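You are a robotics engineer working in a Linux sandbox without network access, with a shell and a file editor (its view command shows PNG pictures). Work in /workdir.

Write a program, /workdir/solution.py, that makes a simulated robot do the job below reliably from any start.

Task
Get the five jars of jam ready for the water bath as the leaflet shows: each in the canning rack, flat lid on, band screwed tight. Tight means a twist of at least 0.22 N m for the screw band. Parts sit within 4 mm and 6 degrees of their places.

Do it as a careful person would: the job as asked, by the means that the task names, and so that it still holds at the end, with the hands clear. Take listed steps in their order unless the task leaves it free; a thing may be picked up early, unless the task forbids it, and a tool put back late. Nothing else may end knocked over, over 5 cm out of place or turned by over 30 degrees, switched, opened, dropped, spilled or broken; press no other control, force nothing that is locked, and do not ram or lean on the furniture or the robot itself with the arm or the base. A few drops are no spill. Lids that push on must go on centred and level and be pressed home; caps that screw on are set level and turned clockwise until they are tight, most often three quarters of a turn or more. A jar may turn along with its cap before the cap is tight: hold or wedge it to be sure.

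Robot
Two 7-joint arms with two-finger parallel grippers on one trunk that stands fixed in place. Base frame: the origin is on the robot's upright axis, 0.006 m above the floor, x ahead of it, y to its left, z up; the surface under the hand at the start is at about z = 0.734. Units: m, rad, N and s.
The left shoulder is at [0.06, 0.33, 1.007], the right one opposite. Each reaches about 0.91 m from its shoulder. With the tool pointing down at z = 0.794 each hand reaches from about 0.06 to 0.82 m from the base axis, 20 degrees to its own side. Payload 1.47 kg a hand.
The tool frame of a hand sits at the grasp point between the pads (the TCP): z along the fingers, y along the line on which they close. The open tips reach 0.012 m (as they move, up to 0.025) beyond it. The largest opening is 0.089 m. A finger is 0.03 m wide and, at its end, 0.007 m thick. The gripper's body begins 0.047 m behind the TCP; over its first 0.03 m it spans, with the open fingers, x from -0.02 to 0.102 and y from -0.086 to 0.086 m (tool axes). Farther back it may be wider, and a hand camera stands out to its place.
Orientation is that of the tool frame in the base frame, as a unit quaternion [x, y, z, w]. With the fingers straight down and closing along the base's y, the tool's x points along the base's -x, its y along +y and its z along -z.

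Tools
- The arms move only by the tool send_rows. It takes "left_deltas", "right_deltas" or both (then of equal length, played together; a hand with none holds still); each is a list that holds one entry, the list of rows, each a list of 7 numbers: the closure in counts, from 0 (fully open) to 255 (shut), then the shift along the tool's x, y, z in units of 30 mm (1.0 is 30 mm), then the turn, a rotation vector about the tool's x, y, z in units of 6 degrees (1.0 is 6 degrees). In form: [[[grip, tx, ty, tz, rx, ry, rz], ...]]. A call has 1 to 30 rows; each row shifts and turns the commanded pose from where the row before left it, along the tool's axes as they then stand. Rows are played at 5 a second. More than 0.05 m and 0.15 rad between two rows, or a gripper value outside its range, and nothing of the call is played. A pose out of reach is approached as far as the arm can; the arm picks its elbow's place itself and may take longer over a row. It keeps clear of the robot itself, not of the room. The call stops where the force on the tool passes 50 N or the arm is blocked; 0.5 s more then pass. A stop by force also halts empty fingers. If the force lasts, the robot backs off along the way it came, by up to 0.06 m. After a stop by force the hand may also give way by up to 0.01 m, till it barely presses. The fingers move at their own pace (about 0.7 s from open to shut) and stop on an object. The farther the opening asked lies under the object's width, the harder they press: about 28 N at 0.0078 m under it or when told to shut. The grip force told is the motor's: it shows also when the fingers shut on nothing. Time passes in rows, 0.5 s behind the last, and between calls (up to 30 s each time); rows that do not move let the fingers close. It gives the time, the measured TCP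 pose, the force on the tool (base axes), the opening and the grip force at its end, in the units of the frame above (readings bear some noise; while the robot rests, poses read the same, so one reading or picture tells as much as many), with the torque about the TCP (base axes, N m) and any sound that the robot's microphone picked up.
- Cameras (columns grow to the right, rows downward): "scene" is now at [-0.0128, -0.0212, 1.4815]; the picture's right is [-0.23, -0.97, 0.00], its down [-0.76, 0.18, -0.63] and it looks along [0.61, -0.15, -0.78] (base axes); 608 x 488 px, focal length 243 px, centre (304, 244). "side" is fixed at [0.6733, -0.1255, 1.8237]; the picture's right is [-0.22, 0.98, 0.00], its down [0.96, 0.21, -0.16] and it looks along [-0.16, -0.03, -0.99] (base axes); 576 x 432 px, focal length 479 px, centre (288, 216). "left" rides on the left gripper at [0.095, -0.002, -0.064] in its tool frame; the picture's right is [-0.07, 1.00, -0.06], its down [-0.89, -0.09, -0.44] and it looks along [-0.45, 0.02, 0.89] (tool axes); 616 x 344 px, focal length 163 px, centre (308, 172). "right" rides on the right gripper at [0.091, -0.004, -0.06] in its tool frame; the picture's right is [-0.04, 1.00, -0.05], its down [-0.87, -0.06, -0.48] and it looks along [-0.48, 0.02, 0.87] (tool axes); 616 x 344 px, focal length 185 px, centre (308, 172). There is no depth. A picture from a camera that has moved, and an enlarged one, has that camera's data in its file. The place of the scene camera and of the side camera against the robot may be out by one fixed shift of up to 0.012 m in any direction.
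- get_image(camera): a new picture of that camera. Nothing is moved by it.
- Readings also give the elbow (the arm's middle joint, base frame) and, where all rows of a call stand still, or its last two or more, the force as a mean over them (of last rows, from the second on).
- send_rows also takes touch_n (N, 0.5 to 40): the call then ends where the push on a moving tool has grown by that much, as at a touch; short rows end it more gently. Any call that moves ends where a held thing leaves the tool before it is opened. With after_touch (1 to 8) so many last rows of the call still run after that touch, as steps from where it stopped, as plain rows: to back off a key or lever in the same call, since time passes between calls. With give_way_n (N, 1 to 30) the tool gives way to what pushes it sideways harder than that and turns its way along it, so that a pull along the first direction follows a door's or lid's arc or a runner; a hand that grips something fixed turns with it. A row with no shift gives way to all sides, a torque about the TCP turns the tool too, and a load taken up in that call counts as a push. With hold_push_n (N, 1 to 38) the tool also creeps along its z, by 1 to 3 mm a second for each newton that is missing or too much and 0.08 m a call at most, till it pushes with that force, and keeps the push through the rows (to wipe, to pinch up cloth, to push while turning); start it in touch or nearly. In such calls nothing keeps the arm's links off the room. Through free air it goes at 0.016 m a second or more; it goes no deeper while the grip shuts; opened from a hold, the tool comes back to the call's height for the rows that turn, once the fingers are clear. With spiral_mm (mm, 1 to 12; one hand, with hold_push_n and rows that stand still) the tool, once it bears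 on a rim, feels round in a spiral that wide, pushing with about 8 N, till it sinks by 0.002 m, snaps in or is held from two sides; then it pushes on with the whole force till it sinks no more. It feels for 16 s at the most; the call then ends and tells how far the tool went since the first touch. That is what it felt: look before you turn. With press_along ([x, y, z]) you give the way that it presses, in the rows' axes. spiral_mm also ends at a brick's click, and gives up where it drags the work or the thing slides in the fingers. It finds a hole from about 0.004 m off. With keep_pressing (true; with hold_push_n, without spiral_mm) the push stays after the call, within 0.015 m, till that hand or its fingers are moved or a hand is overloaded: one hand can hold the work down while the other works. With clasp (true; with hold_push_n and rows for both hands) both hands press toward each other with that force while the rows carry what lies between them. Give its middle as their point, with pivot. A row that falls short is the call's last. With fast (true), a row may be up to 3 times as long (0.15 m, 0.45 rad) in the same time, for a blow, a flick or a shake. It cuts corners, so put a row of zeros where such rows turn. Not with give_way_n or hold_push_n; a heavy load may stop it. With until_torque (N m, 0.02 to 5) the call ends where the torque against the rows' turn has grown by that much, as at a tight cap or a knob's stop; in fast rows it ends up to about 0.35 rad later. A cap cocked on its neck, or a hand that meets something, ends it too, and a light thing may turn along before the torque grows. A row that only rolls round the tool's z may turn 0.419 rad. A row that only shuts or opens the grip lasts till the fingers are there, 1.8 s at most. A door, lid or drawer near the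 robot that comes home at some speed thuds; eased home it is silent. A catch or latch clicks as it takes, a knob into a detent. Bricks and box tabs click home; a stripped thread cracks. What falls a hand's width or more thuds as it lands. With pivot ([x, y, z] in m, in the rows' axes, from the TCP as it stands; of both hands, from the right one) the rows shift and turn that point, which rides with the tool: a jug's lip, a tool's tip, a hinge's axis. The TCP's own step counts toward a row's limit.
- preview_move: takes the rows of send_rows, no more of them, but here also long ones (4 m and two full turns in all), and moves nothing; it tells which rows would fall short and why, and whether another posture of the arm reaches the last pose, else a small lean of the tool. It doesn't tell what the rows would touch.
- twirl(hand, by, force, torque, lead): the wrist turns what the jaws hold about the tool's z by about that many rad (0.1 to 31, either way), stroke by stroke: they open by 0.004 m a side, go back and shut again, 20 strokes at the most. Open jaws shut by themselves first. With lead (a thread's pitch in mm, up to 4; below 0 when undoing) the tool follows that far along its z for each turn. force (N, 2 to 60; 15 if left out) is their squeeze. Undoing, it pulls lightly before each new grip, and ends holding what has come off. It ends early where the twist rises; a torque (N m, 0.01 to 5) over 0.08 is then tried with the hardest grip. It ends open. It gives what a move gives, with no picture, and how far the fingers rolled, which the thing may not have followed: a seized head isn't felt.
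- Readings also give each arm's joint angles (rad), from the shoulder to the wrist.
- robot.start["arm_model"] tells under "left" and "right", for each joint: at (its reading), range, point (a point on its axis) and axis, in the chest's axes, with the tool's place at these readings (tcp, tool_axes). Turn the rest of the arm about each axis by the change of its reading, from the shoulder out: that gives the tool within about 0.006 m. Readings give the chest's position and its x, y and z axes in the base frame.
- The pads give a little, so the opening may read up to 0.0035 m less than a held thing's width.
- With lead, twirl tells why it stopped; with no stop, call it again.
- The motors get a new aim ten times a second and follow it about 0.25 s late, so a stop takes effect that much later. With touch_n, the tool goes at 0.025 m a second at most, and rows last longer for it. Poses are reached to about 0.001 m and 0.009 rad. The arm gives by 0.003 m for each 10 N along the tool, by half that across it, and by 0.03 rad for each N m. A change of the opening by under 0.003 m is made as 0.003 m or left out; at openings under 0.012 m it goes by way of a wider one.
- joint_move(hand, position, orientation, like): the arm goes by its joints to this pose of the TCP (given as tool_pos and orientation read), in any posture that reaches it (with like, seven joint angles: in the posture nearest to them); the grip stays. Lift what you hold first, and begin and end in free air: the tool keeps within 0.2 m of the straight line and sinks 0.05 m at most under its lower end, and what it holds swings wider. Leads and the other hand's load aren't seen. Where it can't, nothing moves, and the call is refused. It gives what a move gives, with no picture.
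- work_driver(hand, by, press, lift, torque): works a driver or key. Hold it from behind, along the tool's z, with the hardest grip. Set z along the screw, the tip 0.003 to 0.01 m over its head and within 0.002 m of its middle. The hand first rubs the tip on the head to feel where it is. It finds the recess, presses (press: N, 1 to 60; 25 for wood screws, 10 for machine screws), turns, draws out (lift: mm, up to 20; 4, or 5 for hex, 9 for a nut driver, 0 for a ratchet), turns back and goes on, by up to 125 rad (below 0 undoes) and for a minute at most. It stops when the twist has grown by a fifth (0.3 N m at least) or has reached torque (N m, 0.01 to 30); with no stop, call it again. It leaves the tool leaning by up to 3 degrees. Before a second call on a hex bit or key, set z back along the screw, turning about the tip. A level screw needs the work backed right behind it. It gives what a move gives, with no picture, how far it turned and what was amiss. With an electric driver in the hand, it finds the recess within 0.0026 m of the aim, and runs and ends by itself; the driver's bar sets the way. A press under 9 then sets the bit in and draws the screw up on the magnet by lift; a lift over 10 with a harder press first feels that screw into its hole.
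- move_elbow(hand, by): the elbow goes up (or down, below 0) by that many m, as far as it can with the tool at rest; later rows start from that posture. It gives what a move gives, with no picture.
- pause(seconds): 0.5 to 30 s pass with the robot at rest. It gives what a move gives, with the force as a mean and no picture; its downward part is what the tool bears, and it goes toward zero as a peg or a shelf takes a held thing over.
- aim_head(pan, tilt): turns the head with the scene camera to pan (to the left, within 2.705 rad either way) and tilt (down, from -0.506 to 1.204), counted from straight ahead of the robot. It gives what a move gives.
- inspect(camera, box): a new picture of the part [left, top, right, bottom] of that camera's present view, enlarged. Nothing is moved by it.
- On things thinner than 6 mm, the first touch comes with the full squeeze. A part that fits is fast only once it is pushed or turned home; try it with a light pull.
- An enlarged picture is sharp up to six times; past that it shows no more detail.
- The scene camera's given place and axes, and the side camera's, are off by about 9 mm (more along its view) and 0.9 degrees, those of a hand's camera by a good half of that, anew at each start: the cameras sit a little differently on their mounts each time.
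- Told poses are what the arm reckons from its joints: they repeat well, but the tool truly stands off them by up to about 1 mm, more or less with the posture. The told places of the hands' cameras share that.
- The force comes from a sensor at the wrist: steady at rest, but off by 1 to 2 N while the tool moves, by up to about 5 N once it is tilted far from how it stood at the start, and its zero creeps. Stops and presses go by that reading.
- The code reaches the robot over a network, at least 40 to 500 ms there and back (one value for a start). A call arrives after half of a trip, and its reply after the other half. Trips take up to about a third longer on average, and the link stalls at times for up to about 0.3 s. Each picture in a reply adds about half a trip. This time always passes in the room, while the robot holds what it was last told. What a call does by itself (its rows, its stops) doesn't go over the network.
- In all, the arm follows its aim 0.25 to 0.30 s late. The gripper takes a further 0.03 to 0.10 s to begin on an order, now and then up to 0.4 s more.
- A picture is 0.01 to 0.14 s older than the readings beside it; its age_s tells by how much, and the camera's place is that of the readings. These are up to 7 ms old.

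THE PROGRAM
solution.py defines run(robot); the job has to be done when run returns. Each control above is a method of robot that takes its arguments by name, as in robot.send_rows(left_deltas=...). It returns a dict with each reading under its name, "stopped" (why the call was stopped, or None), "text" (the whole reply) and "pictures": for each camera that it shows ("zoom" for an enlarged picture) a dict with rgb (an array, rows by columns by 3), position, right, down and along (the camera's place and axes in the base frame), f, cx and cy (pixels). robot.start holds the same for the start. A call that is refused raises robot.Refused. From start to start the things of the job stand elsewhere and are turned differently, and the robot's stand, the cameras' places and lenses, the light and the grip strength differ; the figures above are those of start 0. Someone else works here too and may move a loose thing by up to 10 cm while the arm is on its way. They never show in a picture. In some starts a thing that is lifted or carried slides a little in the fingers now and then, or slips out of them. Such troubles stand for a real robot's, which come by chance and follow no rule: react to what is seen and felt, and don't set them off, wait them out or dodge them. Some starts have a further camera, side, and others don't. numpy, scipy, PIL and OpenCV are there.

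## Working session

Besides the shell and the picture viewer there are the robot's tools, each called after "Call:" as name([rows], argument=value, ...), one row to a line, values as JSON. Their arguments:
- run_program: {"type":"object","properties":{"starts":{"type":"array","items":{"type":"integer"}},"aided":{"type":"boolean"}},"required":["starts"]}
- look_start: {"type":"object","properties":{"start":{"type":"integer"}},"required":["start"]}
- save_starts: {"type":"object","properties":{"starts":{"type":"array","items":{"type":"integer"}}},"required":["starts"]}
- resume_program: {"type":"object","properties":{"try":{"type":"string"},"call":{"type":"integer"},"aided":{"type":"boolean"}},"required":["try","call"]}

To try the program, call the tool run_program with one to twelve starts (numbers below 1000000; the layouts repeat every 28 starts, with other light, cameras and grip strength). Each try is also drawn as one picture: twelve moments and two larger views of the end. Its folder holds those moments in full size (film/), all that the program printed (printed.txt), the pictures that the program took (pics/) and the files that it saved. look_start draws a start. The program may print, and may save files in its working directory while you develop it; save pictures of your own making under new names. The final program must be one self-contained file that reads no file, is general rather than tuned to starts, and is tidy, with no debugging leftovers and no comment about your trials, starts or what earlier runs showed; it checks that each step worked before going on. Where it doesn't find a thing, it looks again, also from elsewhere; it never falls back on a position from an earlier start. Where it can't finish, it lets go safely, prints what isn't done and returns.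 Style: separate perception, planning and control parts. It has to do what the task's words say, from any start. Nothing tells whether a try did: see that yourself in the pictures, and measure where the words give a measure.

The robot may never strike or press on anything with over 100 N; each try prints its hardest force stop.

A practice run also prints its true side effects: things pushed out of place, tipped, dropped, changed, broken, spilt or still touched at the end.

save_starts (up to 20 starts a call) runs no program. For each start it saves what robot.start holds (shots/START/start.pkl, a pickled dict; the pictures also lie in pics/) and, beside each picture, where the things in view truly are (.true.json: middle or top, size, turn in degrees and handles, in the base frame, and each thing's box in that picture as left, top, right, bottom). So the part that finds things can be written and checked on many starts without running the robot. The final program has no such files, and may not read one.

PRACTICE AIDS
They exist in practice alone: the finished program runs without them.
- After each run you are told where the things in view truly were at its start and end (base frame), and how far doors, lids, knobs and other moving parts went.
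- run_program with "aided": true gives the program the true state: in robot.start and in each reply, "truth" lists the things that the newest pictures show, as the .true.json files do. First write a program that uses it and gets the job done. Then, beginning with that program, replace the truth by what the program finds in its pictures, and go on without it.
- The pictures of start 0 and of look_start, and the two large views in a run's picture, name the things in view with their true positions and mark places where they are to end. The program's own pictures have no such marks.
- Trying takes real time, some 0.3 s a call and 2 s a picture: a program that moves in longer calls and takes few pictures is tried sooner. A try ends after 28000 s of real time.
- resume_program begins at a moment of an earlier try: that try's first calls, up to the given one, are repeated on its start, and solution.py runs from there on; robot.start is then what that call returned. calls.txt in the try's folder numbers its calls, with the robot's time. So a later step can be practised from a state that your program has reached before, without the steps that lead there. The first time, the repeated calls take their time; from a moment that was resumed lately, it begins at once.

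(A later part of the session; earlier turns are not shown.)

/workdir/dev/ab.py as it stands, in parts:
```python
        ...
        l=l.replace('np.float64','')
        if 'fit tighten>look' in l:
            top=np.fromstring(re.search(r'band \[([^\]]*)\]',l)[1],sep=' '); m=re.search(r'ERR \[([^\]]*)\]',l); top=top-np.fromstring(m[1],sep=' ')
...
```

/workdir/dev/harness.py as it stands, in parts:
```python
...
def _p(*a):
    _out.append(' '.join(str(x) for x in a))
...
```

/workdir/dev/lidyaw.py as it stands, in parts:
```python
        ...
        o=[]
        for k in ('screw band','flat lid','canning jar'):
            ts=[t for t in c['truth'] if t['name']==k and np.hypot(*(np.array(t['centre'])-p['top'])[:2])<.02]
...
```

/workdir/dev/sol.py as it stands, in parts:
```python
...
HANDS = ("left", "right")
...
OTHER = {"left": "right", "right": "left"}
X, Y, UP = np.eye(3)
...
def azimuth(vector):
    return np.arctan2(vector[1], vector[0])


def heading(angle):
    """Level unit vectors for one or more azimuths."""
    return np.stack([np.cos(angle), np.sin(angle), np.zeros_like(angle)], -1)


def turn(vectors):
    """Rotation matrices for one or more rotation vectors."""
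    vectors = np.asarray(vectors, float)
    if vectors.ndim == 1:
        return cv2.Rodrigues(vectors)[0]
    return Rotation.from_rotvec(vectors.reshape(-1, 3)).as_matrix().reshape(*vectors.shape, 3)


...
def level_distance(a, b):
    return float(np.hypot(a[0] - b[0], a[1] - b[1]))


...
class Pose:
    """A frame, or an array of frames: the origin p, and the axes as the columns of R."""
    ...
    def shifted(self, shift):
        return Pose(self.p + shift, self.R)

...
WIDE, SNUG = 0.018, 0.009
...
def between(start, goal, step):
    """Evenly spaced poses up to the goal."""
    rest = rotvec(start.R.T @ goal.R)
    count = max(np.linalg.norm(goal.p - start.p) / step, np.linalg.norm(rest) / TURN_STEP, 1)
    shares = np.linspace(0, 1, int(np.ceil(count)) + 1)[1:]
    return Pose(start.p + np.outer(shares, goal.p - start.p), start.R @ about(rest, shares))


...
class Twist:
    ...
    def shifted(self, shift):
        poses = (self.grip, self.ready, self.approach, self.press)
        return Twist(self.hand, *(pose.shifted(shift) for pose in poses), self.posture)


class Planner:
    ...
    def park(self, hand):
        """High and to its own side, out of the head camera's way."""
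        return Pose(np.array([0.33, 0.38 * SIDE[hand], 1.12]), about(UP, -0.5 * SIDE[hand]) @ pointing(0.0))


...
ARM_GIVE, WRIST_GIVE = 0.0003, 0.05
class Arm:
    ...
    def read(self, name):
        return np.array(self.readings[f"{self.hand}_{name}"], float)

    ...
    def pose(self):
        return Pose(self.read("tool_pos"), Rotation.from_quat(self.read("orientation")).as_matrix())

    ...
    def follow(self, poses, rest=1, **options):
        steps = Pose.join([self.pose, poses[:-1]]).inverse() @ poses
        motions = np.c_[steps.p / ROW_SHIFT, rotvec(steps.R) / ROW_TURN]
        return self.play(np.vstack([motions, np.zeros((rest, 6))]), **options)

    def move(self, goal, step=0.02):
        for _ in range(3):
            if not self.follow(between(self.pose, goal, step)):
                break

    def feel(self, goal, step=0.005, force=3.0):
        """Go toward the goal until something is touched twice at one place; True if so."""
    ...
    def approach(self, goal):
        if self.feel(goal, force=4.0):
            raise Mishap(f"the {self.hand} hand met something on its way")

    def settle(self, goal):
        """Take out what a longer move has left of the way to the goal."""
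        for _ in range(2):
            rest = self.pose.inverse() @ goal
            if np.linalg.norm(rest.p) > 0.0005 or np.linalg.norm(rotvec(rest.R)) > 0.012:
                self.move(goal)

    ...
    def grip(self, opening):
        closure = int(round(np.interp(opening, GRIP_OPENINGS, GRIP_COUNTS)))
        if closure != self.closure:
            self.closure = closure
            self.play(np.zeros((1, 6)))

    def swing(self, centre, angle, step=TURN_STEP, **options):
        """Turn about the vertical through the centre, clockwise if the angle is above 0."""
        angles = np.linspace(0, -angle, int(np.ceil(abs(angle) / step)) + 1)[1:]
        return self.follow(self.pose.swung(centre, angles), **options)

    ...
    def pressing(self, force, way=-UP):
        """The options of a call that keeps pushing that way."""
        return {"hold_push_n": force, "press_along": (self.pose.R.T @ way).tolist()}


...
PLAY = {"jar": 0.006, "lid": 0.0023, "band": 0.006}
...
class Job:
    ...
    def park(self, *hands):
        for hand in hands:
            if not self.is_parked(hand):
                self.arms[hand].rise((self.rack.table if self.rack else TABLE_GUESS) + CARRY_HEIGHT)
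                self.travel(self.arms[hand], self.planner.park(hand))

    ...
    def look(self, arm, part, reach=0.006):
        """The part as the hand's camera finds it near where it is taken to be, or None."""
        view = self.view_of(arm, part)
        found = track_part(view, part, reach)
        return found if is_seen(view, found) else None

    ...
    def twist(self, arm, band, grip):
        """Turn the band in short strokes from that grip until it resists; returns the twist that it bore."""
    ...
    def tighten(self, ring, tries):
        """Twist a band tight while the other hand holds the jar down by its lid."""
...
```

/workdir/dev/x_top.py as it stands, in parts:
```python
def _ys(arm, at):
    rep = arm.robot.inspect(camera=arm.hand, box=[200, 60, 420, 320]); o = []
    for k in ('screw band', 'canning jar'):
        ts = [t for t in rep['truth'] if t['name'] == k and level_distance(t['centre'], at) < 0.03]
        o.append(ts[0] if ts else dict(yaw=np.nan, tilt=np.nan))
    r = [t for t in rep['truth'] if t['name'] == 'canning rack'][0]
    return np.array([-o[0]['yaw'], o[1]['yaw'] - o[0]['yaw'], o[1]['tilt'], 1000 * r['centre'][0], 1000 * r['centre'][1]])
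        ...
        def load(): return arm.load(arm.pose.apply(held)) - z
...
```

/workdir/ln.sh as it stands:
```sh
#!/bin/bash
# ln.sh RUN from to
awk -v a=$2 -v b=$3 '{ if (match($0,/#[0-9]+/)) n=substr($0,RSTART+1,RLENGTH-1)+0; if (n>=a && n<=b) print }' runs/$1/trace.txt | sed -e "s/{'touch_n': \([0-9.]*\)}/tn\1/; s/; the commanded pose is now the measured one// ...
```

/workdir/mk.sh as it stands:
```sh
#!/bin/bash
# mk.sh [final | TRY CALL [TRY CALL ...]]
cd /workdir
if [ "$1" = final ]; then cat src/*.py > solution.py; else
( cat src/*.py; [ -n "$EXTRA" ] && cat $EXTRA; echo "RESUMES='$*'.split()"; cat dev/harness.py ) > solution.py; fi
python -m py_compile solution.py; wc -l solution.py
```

```bash
cd /workdir && cat > dev/x_ab.py <<'E'

def _ys(arm, at):
    rep = arm.robot.inspect(camera=arm.hand, box=[200, 60, 420, 320]); o = []
    for k in ('screw band', 'canning jar', 'flat lid'):
        ts = [t for t in rep['truth'] if t['name'] == k and level_distance(t['centre'], at) < 0.03]
        o.append(ts[0]['yaw'] if ts else np.nan)
    return np.array([-o[0], o[1] - o[0], o[1] - o[2]])
_hold = Job.hold_down
def _hold_down(self, arm, twist, band, force): self._tw = twist
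def _twist(self, arm, band, grip):
    top, tw, presser = band.top, self._tw, self.arms[OTHER[arm.hand]]
    y0 = _ys(arm, top); along = heading(azimuth(tw.press.R[:, 2]))
    def state(z): return '%d b%.0f r%.0f l%.0f' % (100 * (arm.load(top) - z)[1, 2], *((_ys(arm, top) - y0 + 180) % 360 - 180))
    for force, off, op in SETTINGS:
        presser.grip(op)
        _hold(self, presser, replace(tw, press=tw.press.shifted(off * along)), band, force)
        out = []
        for name in ('slow', 'fast', 'push'):
            arm.grip(2 * band.radius + SNUG); arm.settle(grip); z = arm.load(top); arm.grip(0.0)
            o = {}
            if name == 'push':
                o = dict(keep_pressing=True, **arm.pressing(7.0)); arm.follow(arm.pose[None], rest=3, **o)
            arm.swing(top, 0.11, 0.14 if name == 'fast' else 0.025, rest=0, **o); out.append(name + ' ' + state(z))
            arm.swing(top, -0.11, 0.03, rest=0, **o); out.append('< ' + state(z) + ' |')
        arm.grip(2 * band.radius + SNUG)
        _p('   X', force, off, op, *out)
        presser.move(presser.pose.shifted(0.018 * UP), 0.004)
    return 0.3
Job.twist, Job.hold_down = _twist, _hold_down
def _work(self):
    for ring in RINGS_DO: self.tighten(ring, 0)
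    self.park(*HANDS)
Job.work = _work
Job.report = lambda self: None
RINGS_DO = (3, 2)
SETTINGS = [(30, 0, .018), (15, 0, .018), (8, 0, .018), (30, .008, .012), (30, -.008, .012), (30, 0, 0)]
E
EXTRA=dev/x_ab.py ./mk.sh 021_start13 795
```

```text
1866 solution.py
```

Call:
resume_program(try="021_start13", call=795, aided=true)

```text
start 13: the program ran to its end; ended at 1820 s after 434 calls; force stops 0; side effects: none; picture: runs/028_start13/film.png
truly, at the start (base frame, m): canning rack middle [0.596, -0.177, 0.765], turned -109.0 degrees; canning jar middle [0.705, 0.14, 0.779], turned -120.0 degrees; flat lid middle [0.64, -0.409, 0.761], turned 72.0 degrees; canning jar middle [0.704, 0.205, 0.779], turned 72.0 degrees; flat lid middle [0.627, -0.492, 0.761], turned 74.0 degrees; canning jar middle [0.616, 0.127, 0.779], turned 151.0 degrees; flat lid middle [0.536, -0.398, 0.761], turned 89.0 degrees; canning jar middle [0.688, 0.057, 0.779], turned 129.0 degrees; flat lid middle [0.528, -0.481, 0.761], turned -102.0 degrees; canning jar middle [0.43, -0.173, 0.771], turned 86.0 degrees; flat lid middle [0.435, -0.385, 0.761], turned -72.0 degrees; screw band middle [0.606, 0.224, 0.755], turned 64.0 degrees; screw band middle [0.491, 0.3, 0.747], turned 68.0 degrees; screw band middle [0.441, 0.0, 0.747], turned -58.0 degrees; screw band middle [0.408, -0.254, 0.747], turned 140.0 degrees; screw band middle [0.405, -0.467, 0.755], turned 100.0 degrees
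truly, at the end (base frame, m): canning rack middle [0.599, -0.178, 0.765], turned -109.0 degrees; canning jar middle [0.534, -0.199, 0.777], turned 77.0 degrees; flat lid middle [0.599, -0.244, 0.807], turned -160.0 degrees; canning jar middle [0.561, -0.122, 0.777], turned 162.0 degrees; flat lid middle [0.561, -0.122, 0.807], turned -121.0 degrees; canning jar middle [0.663, -0.2, 0.777], turned 176.0 degrees; flat lid middle [0.663, -0.2, 0.807], turned 163.0 degrees; canning jar middle [0.64, -0.125, 0.777], turned -144.0 degrees; flat lid middle [0.64, -0.125, 0.807], turned 44.0 degrees; canning jar middle [0.6, -0.244, 0.777], turned -176.0 degrees; flat lid middle [0.534, -0.2, 0.807], turned 137.0 degrees; screw band middle [0.534, -0.199, 0.804], turned -115.0 degrees; screw band middle [0.561, -0.122, 0.804], turned -85.0 degrees; screw band middle [0.663, -0.2, 0.803], turned 26.0 degrees; screw band middle [0.64, -0.125, 0.803], turned -95.0 degrees; screw band middle [0.6, -0.244, 0.803], turned 158.0 degrees
resumed ['021_start13', 795]
Trouble: stopped in row 4 (left hand): the held thing left the tool; the commanded pose is now the measured one
calls 1229 real 1833
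```

```bash
cd /workdir && grep ' X' runs/028_start13/trace.txt
```

```text
   X 30 0 0.018 slow 33 b1 r0 l1 < -32 b0 r0 l1 | fast 32 b5 r5 l1 < -16 b5 r5 l1 | push 44 b11 r7 l1 < -27 b7 r4 l1 |
   X 15 0 0.018 slow 19 b13 r5 l1 < -20 b7 r4 l0 | fast 20 b13 r4 l0 < -20 b8 r5 l1 | push 22 b13 r4 l0 < -21 b8 r4 l0 |
   X 8 0 0.018 slow 12 b14 r4 l0 < -9 b8 r4 l0 | fast 8 b14 r4 l0 < -9 b8 r4 l1 | push 13 b14 r4 l1 < -17 b9 r4 l0 |
   X 30 0.008 0.012 slow 33 b14 r5 l1 < -12 b9 r0 l0 | fast 37 b15 r5 l0 < -12 b9 r0 l1 | push 31 b15 r5 l0 < -13 b9 r-1 l0 |
   X 30 -0.008 0.012 slow 34 b13 r4 l0 < -12 b8 r0 l1 | fast 32 b14 r5 l0 < -11 b8 r0 l1 | push 33 b14 r5 l1 < -15 b9 r0 l0 |
   X 30 0 0 slow 30 b13 r3 l0 < -4 b8 r-1 l1 | fast 31 b14 r-1 l1 < -5 b8 r-4 l1 | push 38 b14 r-2 l0 < -2 b8 r-7 l1 |
   X 30 0 0.018 slow 14 b3 r3 l0 < -18 b-2 r-2 l0 | fast 41 b0 r-1 l0 < -2 b-5 r-6 l-1 | push 36 b0 r-1 l0 < -2 b-5 r-6 l-1 |
   X 15 0 0.018 slow 22 b-1 r-2 l-5 < -2 b-7 r-8 l-5 | fast 18 b-1 r-3 l-6 < -3 b-6 r-7 l-5 | push 22 b-1 r-3 l-6 < -3 b-6 r-7 l-5 |
   X 8 0 0.018 slow 13 b0 r-3 l-5 < -2 b-6 r-9 l-6 | fast 12 b0 r-3 l-5 < -3 b-6 r-8 l-5 | push 15 b0 r-3 l-6 < -5 b-6 r-9 l-6 |
   X 30 0.008 0.012 slow 6 b0 r-3 l-6 < -6 b-5 r-8 l-6 | fast 4 b1 r-2 l-6 < -3 b-5 r-8 l-6 | push 3 b1 r-2 l-6 < -7 b-5 r-8 l-6 |
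   X 30 -0.008 0.012 slow 9 b-2 r-4 l-6 < -3 b-7 r-9 l-6 | fast 8 b-1 r-3 l-6 < -4 b-6 r-8 l-6 | push 20 b0 r-2 l-6 < -4 b-6 r-8 l-6 |
```

```bash
cd /workdir
python - <<'E'
s=open('/workdir/dev/x_ab.py').read()
a=s.index("        for name in ('slow', 'fast', 'push'):"); b=s.index("        arm.grip(2 * band.radius + SNUG)\n        _p(")
s=s[:a]+'''        for name in range(3):
            arm.grip(2 * band.radius + SNUG); arm.settle(grip); z = arm.load(top); arm.grip(0.0)
            r = (_ys(arm, top) - y0 + 180)[1] % 360 - 180
            arm.swing(top, np.radians(min(7 - min(r, 0), 17)), 0.04, rest=0); out.append('from %d: ' % r + state(z) + ' |')
            r = int(out[-1].split(' r')[1].split()[0])
            if r > 0: arm.swing(top, -np.radians(r + 1.5), 0.04, rest=0)
'''+s[b:]
s=s[:s.index('RINGS_DO = (')]+'RINGS_DO = (4, 1, 0, 2)\nSETTINGS = [(30, .008, .012), (30, 0, .012), (30, -.008, .012), (30, .012, .006)]\n'
open('/workdir/dev/x_ab.py','w').write(s)
E
EXTRA=dev/x_ab.py ./mk.sh 021_start13 795
```

```text
1865 solution.py
```

Call:
resume_program(try="021_start13", call=795, aided=true)

```text
start 13: the program ran to its end; ended at 1326 s after 29 calls; force stops 0; side effects: none; picture: runs/029_start13/film.png
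truly, at the start (base frame, m): canning rack middle [0.596, -0.177, 0.765], turned -109.0 degrees; canning jar middle [0.705, 0.14, 0.779], turned -120.0 degrees; flat lid middle [0.64, -0.409, 0.761], turned 72.0 degrees; canning jar middle [0.704, 0.205, 0.779], turned 72.0 degrees; flat lid middle [0.627, -0.492, 0.761], turned 74.0 degrees; canning jar middle [0.616, 0.127, 0.779], turned 151.0 degrees; flat lid middle [0.536, -0.398, 0.761], turned 89.0 degrees; canning jar middle [0.688, 0.057, 0.779], turned 129.0 degrees; flat lid middle [0.528, -0.481, 0.761], turned -102.0 degrees; canning jar middle [0.43, -0.173, 0.771], turned 86.0 degrees; flat lid middle [0.435, -0.385, 0.761], turned -72.0 degrees; screw band middle [0.606, 0.224, 0.755], turned 64.0 degrees; screw band middle [0.491, 0.3, 0.747], turned 68.0 degrees; screw band middle [0.441, 0.0, 0.747], turned -58.0 degrees; screw band middle [0.408, -0.254, 0.747], turned 140.0 degrees; screw band middle [0.405, -0.467, 0.755], turned 100.0 degrees
truly, at the end (base frame, m): canning rack middle [0.598, -0.176, 0.765], turned -109.0 degrees; canning jar middle [0.532, -0.198, 0.777], turned 92.0 degrees; flat lid middle [0.598, -0.243, 0.807], turned -160.0 degrees; canning jar middle [0.558, -0.122, 0.777], turned 158.0 degrees; flat lid middle [0.557, -0.123, 0.807], turned -131.0 degrees; canning jar middle [0.662, -0.199, 0.777], turned 176.0 degrees; flat lid middle [0.661, -0.199, 0.807], turned 163.0 degrees; canning jar middle [0.639, -0.124, 0.777], turned -144.0 degrees; flat lid middle [0.639, -0.124, 0.807], turned 43.0 degrees; canning jar middle [0.598, -0.243, 0.777], turned -176.0 degrees; flat lid middle [0.532, -0.198, 0.807], turned 152.0 degrees; screw band middle [0.532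, -0.198, 0.803], turned -107.0 degrees; screw band middle [0.558, -0.122, 0.803], turned -97.0 degrees; screw band middle [0.662, -0.199, 0.803], turned 26.0 degrees; screw band middle [0.639, -0.124, 0.803], turned -95.0 degrees; screw band middle [0.598, -0.243, 0.803], turned 158.0 degrees
resumed ['021_start13', 795]
Trouble: stopped in row 4 (left hand): the arm was blocked (hand on something outside); the commanded pose is now the measured one
calls 824 real 72
```

```bash
cd /workdir && grep ' X' runs/029_start13/trace.txt
```

```text
(no output)
```

```bash
cd /workdir && ./ln.sh 029_start13 805 819 230 | sed 's/work>//; s/{.hold_push_n.: //; s/tighten>//'
```

```text
#805 t1292 l travel>go joint_move [0.598 -0.1297 0.9157] F [0.0 0.6 -0.3] T [-0.1 0.01 -0.01] R [59.9 0.2] o 0.018 0.0 q [ 0.4 0.6 0.1 1.6 1.3 0.8 -2. ] 
#807 t1293 l grip 1 [0.5978 -0.1297 0.915] F [0.0 0.4 -0.3] T [-0.08 0.02 -0.01] R [59.8 0.2] o 0.012 0.1 q [ 0.4 0.6 0.1 1.6 1.3 0.8 -2. ] 
#808 t1298 l hold_down>approach>feel 18 tn4.0 [0.5982 -0.1907 0.8547] F [-0.2 0.6 -0.4] T [-0.1 0.0 0.01] R [59.9 -0.2] o 0.012 0.1 q [ 0.5 0.9 0.2 1.4 1.3 0.7 -2. ] 
#809 t1300 l hold_down>approach>feel 10 tn4.0 [0.5981 -0.2382 0.8424] F [-0.1 0.5 -0.5] T [-0.11 0.01 0.0] R [60.3 -0.2] o 0.012 0.0 q [ 0.6 1. 0.2 1.2 1.3 0.7 -1.9] 
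#810 t1302 l hold_down>feel 10 tn3.0 [0.5983 -0.2384 0.8351] F [0.1 0.8 0.5] T [-0.1 0.01 -0.02] R [60.3 0.2] o 0.0124 0.1 q [ 0.6 1. 0.2 1.2 1.3 0.7 -1.9] STOP:stopped in row 7 (left hand): TOUCH; the commanded pose now l
#811 t1303 l hold_down>feel 6 tn3.0 [0.5985 -0.2385 0.835] F [0.0 0.6 0.6] T [-0.11 0.0 0.01] R [60.5 0.2] o 0.012 0.0 q [ 0.6 1. 0.2 1.2 1.3 0.7 -2. ] STOP:stopped in row 3 (left hand): TOUCH; the commanded pose now lies 
#812 t1305 l hold_down>bear_down 4 6.0} [0.5984 -0.2375 0.8345] F [-0.5 -1.5 5.6] T [-0.21 0.04 -0.04] R [60.5 -0.1] o 0.0124 0.2 q [ 0.5 1. 0.2 1.2 1.3 0.7 -2. ] 
#813 t1306 l hold_down>bear_down 4 12.0} [0.598 -0.2369 0.8343] F [0.2 -3.1 9.8] T [-0.3 0.03 -0.05] R [61.1 -0.2] o 0.012 0.0 q [ 0.5 1. 0.2 1.2 1.3 0.7 -2. ] 
#814 t1308 l hold_down>bear_down 4 18.0} [0.5981 -0.2368 0.8341] F [-0.6 -4.7 15.9] T [-0.45 0.03 -0.06] R [61. 0.2] o 0.0124 0.0 q [ 0.5 1. 0.2 1.2 1.3 0.7 -2. ] 
#815 t1309 l hold_down>bear_down 4 24.0} [0.5979 -0.2365 0.834] F [-0.4 -7.0 21.7] T [-0.61 0.05 -0.06] R [61.4 -0.2] o 0.0124 0.1 q [ 0.5 1. 0.2 1.2 1.3 0.7 -2. ] 
#816 t1310 l hold_down>bear_down 4 28.5} [0.5981 -0.2367 0.834] F [-1.7 -5.9 29.0] T [-0.68 0.05 -0.05] R [60.7 0.2] o 0.0124 0.2 q [ 0.5 1. 0.2 1.2 1.3 0.7 -2. ] [('left_still pressing with' 28.5)]
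#817 t1312 l hold_down>bear_down 4 30.0} [0.5986 -0.2368 0.8346] F [-1.1 1.0 1.7] T [-0.1 0.02 0.02] R [60.9 0.4] o 0.012 0.1 q [ 0.5 1. 0.2 1.2 1.3 0.7 -2. ] STOP:stopped in row 4 (left hand): the arm was 
#818 t1314 l move 6 [0.5986 -0.2368 0.8512] F [0.1 0.5 -0.4] T [-0.09 0.01 -0.02] R [60.6 0.3] o 0.012 0.1 q [ 0.5 1. 0.2 1.2 1.3 0.7 -1.9] [('stops so far' 1)]
#819 t1316 l move 4 [0.5984 -0.1915 0.8554] F [0.1 0.5 -0.3] T [-0.08 0.02 -0.02] R [60. 0.1] o 0.012 0.0 q [ 0.5 0.9 0.2 1.4 1.3 0.7 -2. ] [('stops so far' 1)]
```

```bash
cd /workdir && sed -i 's/def _hold_down(self, arm, twist, band, force): self._tw = twist/def _hold_down(self, arm, twist, band, force): self._tw, self._f = twist, force/; s/off \* along)), band, force)/off * along)), band, min(force, self._f))/; s/for ring in RINGS_DO: self.tighten(ring, 0)/for ring in RINGS_DO: self.attempt(self.tighten, ring, 0)/' dev/x_ab.py && EXTRA=dev/x_ab.py ./mk.sh 021_start13 795
```

```text
1865 solution.py
```

Call:
resume_program(try="021_start13", call=795, aided=true)

```text
start 13: the program ran to its end; ended at 2137 s after 662 calls; force stops 0; side effects: none; picture: runs/030_start13/film.png
truly, at the start (base frame, m): canning rack middle [0.596, -0.177, 0.765], turned -109.0 degrees; canning jar middle [0.705, 0.14, 0.779], turned -120.0 degrees; flat lid middle [0.64, -0.409, 0.761], turned 72.0 degrees; canning jar middle [0.704, 0.205, 0.779], turned 72.0 degrees; flat lid middle [0.627, -0.492, 0.761], turned 74.0 degrees; canning jar middle [0.616, 0.127, 0.779], turned 151.0 degrees; flat lid middle [0.536, -0.398, 0.761], turned 89.0 degrees; canning jar middle [0.688, 0.057, 0.779], turned 129.0 degrees; flat lid middle [0.528, -0.481, 0.761], turned -102.0 degrees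; canning jar middle [0.43, -0.173, 0.771], turned 86.0 degrees; flat lid middle [0.435, -0.385, 0.761], turned -72.0 degrees; screw band middle [0.606, 0.224, 0.755], turned 64.0 degrees; screw band middle [0.491, 0.3, 0.747], turned 68.0 degrees; screw band middle [0.441, 0.0, 0.747], turned -58.0 degrees; screw band middle [0.408, -0.254, 0.747], turned 140.0 degrees; screw band middle [0.405, -0.467, 0.755], turned 100.0 degrees
truly, at the end (base frame, m): canning rack middle [0.6, -0.169, 0.765], turned -108.0 degrees; canning jar middle [0.534, -0.191, 0.777], turned 93.0 degrees; flat lid middle [0.6, -0.234, 0.807], turned -180.0 degrees; canning jar middle [0.561, -0.113, 0.777], turned 169.0 degrees; flat lid middle [0.562, -0.113, 0.807], turned -120.0 degrees; canning jar middle [0.664, -0.188, 0.777], turned 162.0 degrees; flat lid middle [0.665, -0.187, 0.807], turned 150.0 degrees; canning jar middle [0.639, -0.112, 0.777], turned -164.0 degrees; flat lid middle [0.639, -0.112, 0.807], turned 24.0 degrees; canning jar middle [0.6, -0.234, 0.777], turned 164.0 degrees; flat lid middle [0.535, -0.192, 0.807], turned 152.0 degrees; screw band middle [0.534, -0.191, 0.803], turned -106.0 degrees; screw band middle [0.561, -0.113, 0.803], turned -91.0 degrees; screw band middle [0.664, -0.188, 0.803], turned 13.0 degrees; screw band middle [0.639, -0.112, 0.803], turned -114.0 degrees; screw band middle [0.6, -0.234, 0.803], turned 134.0 degrees
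resumed ['021_start13', 795]
Trouble: the band doesn't sit well
Trouble: the band doesn't sit well
Trouble: the band doesn't sit well
calls 1457 real 2679
```

```bash
cd /workdir && grep ' X' runs/030_start13/trace.txt
```

```text
   X 30 0.008 0.012 from -1: 37 b8 r0 l0 | from 0: 34 b10 r0 l1 | from 0: 17 b13 r3 l0 |
   X 30 0 0.012 from -1: 33 b12 r-1 l0 | from -1: 28 b12 r-1 l0 | from -1: 19 b12 r-1 l1 |
   X 30 -0.008 0.012 from -1: 30 b23 r5 l0 | from -1: 33 b24 r5 l0 | from 6: 34 b30 r6 l0 |
   X 30 0.012 0.006 from 4: 27 b27 r5 l0 | from 5: 24 b31 r5 l0 | from 5: 21 b33 r6 l1 |
   X 30 0.008 0.012 from 0: 31 b7 r5 l0 | from 5: 32 b13 r6 l1 | from 3: 34 b16 r5 l1 |
   X 30 0 0.012 from -1: 34 b12 r3 l0 | from 3: 36 b18 r4 l0 | from -1: 30 b19 r3 l1 |
   X 30 -0.008 0.012 from -1: 25 b19 r2 l0 | from -1: 27 b19 r2 l1 | from -2: 28 b20 r2 l0 |
   X 30 0.012 0.006 from -1: 25 b19 r0 l0 | from 0: 15 b21 r1 l0 | from -1: 11 b21 r1 l0 |
   X 30 0.008 0.012 from 0: 28 b7 r6 l0 | from 4: 34 b11 r5 l0 | from 5: 36 b12 r5 l0 |
   X 30 0 0.012 from 1: 30 b13 r5 l-1 | from 1: 29 b14 r6 l0 | from 0: 28 b14 r5 l-1 |
   X 30 -0.008 0.012 from 0: 26 b13 r4 l0 | from -1: 23 b15 r5 l0 | from -1: 28 b14 r-1 l0 |
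   X 30 0.012 0.006 from -2: 26 b16 r2 l-1 | from 1: 16 b14 r0 l-1 | from 1: 12 b14 r1 l0 |
   X 30 0.008 0.012 from 0: 20 b3 r3 l0 | from -1: 24 b4 r3 l-1 | from 1: 20 b3 r2 l-1 |
   X 30 0 0.012 from 0: 31 b3 r5 l-1 | from 0: 29 b3 r5 l-1 | from -1: 29 b3 r5 l0 |
   X 30 -0.008 0.012 from 0: 25 b3 r4 l-1 | from -1: 26 b4 r5 l0 | from -1: 26 b4 r4 l-1 |
   X 30 0.012 0.006 from 0: 27 b2 r5 l-1 | from 5: 20 b3 r6 l0 | from 5: 28 b2 r5 l-1 |
```

```bash
cd /workdir
cat > dev/x_ab.py <<'E'

COUNT_DO = 3
def _open_rings(self, kind, _o=Job.open_rings):
    return _o(self, kind) if sum(kind in r for r in self.rings) < COUNT_DO else []
Job.open_rings = _open_rings
def _ys(arm, at):
    rep = arm.robot.inspect(camera=arm.hand, box=[200, 60, 420, 320]); o = []
    for k in ('screw band', 'canning jar'):
        ts = [t for t in rep['truth'] if t['name'] == k and level_distance(t['centre'], at) < 0.03]
        o.append(ts[0]['yaw'] if ts else 0)
    return np.array([-o[0], o[1] - o[0]])
def _bear(self, point, force, unloaded, shares):
    attitude, along = self.pose.R, heading(azimuth(self.pose.R[:, 2]))
    for share in shares:
        push, moment = self.load(point) - unloaded
        attitude = turn(along * (moment @ along) * WRIST_GIVE) @ attitude
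        goal = Pose(self.pose.p + push * [1, 1, 0] * ARM_GIVE, attitude)
        self.follow(goal[None], rest=3, keep_pressing=True, **self.pressing(share * force, -attitude[:, 0]))
def _hold_down(self, arm, twist, band, force):
    self._tw, self._f = twist, force
    arm.approach(twist.approach)
def _twist(self, arm, band, grip):
    tw, presser = self._tw, self.arms[OTHER[arm.hand]]
    y0 = _ys(arm, band.top); along = heading(azimuth(tw.press.R[:, 2]))
    def ys(): return (_ys(arm, band.top) - y0 + 180) % 360 - 180
    first = int(abs(band.top[0]) * 1e5) % 6
    for k in range(6):
        off, op = SETTINGS[(first + k) % 6]
        found = self.look(arm, band) or band
        shift = (found.top - band.top) * [1, 1, 0]
        tw, band = tw.shifted(shift), replace(band, top=band.top + shift); top = band.top
        presser.grip(op); press = tw.press.shifted(off * along)
        presser.approach(press.shifted(0.007 * UP)); presser.settle(press.shifted(0.007 * UP))
        zp = presser.load(top); presser.feel(press.shifted(-0.012 * UP), 0.002)
        _bear(presser, top, self._f, zp, (0.2, 0.4, 0.6, 0.8, 0.95, 1.0))
        l = presser.load(top) - zp; cop = np.array([-l[1, 1], l[1, 0], 0]) / l[0, 2] * 1000
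        out = ['cop %.0f %.0f shift %.1f |' % (cop @ along, cop @ np.cross(UP, along), 1000 * np.linalg.norm(shift))]
        for trial in range(2):
            arm.grip(2 * band.radius + SNUG); arm.settle(tw.grip); z = arm.load(top); arm.grip(0.0)
            r0, ts = ys()[1], []
            for _ in range(2):
                arm.swing(top, 0.13, 0.04, rest=0); ts.append(100 * (arm.load(top) - z)[1, 2])
            r = ys()[1]; out.append('from %d: T %d %d r %d |' % (r0, *ts, r))
            if r > 0 and max(ts) > 15: arm.swing(top, -np.radians(min(r, 7) + 1.5), 0.04, rest=0)
        arm.grip(2 * band.radius + SNUG)
        _p('   X', k, off, op, *out)
        _bear(presser, top, self._f, zp, (0.7, 0.4, 0.15))
        presser.move(presser.pose.shifted(0.009 * UP), 0.004)
    return 0.3
Job.twist, Job.hold_down = _twist, _hold_down
Job.report = lambda self: None
PLAY['band'] = 0.02
SETTINGS = [(0, .018), (.007, .016), (-.009, .012), (0, .012), (-.007, .016), (.009, .012)]
E
EXTRA=dev/x_ab.py ./mk.sh
```

```text
1883 solution.py
```

```bash
cd /workdir && ls && cat dev/x_ab.py && cat mk.sh
```

```text
__pycache__
dev
ln.sh
m.py
mk.sh
mont.py
pics
runs
shots
solution.py
src
src_018
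src_021
start0
tab.py
tr.sh

COUNT_DO = 3
def _open_rings(self, kind, _o=Job.open_rings):
    return _o(self, kind) if sum(kind in r for r in self.rings) < COUNT_DO else []
Job.open_rings = _open_rings
def _ys(arm, at):
    rep = arm.robot.inspect(camera=arm.hand, box=[200, 60, 420, 320]); o = []
    for k in ('screw band', 'canning jar'):
        ts = [t for t in rep['truth'] if t['name'] == k and level_distance(t['centre'], at) < 0.03]
        o.append(ts[0]['yaw'] if ts else 0)
    return np.array([-o[0], o[1] - o[0]])
def _bear(self, point, force, unloaded, shares):
    attitude, along = self.pose.R, heading(azimuth(self.pose.R[:, 2]))
    for share in shares:
        push, moment = self.load(point) - unloaded
        attitude = turn(along * (moment @ along) * WRIST_GIVE) @ attitude
        goal = Pose(self.pose.p + push * [1, 1, 0] * ARM_GIVE, attitude)
        self.follow(goal[None], rest=3, keep_pressing=True, **self.pressing(share * force, -attitude[:, 0]))
def _hold_down(self, arm, twist, band, force):
    self._tw, self._f = twist, force
    arm.approach(twist.approach)
def _twist(self, arm, band, grip):
    tw, presser = self._tw, self.arms[OTHER[arm.hand]]
    y0 = _ys(arm, band.top); along = heading(azimuth(tw.press.R[:, 2]))
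    def ys(): return (_ys(arm, band.top) - y0 + 180) % 360 - 180
    first = int(abs(band.top[0]) * 1e5) % 6
    for k in range(6):
        off, op = SETTINGS[(first + k) % 6]
        found = self.look(arm, band) or band
        shift = (found.top - band.top) * [1, 1, 0]
        tw, band = tw.shifted(shift), replace(band, top=band.top + shift); top = band.top
        presser.grip(op); press = tw.press.shifted(off * along)
        presser.approach(press.shifted(0.007 * UP)); presser.settle(press.shifted(0.007 * UP))
        zp = presser.load(top); presser.feel(press.shifted(-0.012 * UP), 0.002)
        _bear(presser, top, self._f, zp, (0.2, 0.4, 0.6, 0.8, 0.95, 1.0))
        l = presser.load(top) - zp; cop = np.array([-l[1, 1], l[1, 0], 0]) / l[0, 2] * 1000
        out = ['cop %.0f %.0f shift %.1f |' % (cop @ along, cop @ np.cross(UP, along), 1000 * np.linalg.norm(shift))]
        for trial in range(2):
            arm.grip(2 * band.radius + SNUG); arm.settle(tw.grip); z = arm.load(top); arm.grip(0.0)
            r0, ts = ys()[1], []
            for _ in range(2):
                arm.swing(top, 0.13, 0.04, rest=0); ts.append(100 * (arm.load(top) - z)[1, 2])
            r = ys()[1]; out.append('from %d: T %d %d r %d |' % (r0, *ts, r))
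            if r > 0 and max(ts) > 15: arm.swing(top, -np.radians(min(r, 7) + 1.5), 0.04, rest=0)
        arm.grip(2 * band.radius + SNUG)
        _p('   X', k, off, op, *out)
        _bear(presser, top, self._f, zp, (0.7, 0.4, 0.15))
        presser.move(presser.pose.shifted(0.009 * UP), 0.004)
    return 0.3
Job.twist, Job.hold_down = _twist, _hold_down
Job.report = lambda self: None
PLAY['band'] = 0.02
SETTINGS = [(0, .018), (.007, .016), (-.009, .012), (0, .012), (-.007, .016), (.009, .012)]
#!/bin/bash
# mk.sh [final | TRY CALL [TRY CALL ...]]
cd /workdir
if [ "$1" = final ]; then cat src/*.py > solution.py; else
( cat src/*.py; [ -n "$EXTRA" ] && cat $EXTRA; echo "RESUMES='$*'.split()"; cat dev/harness.py ) > solution.py; fi
python -m py_compile solution.py; wc -l solution.py
```

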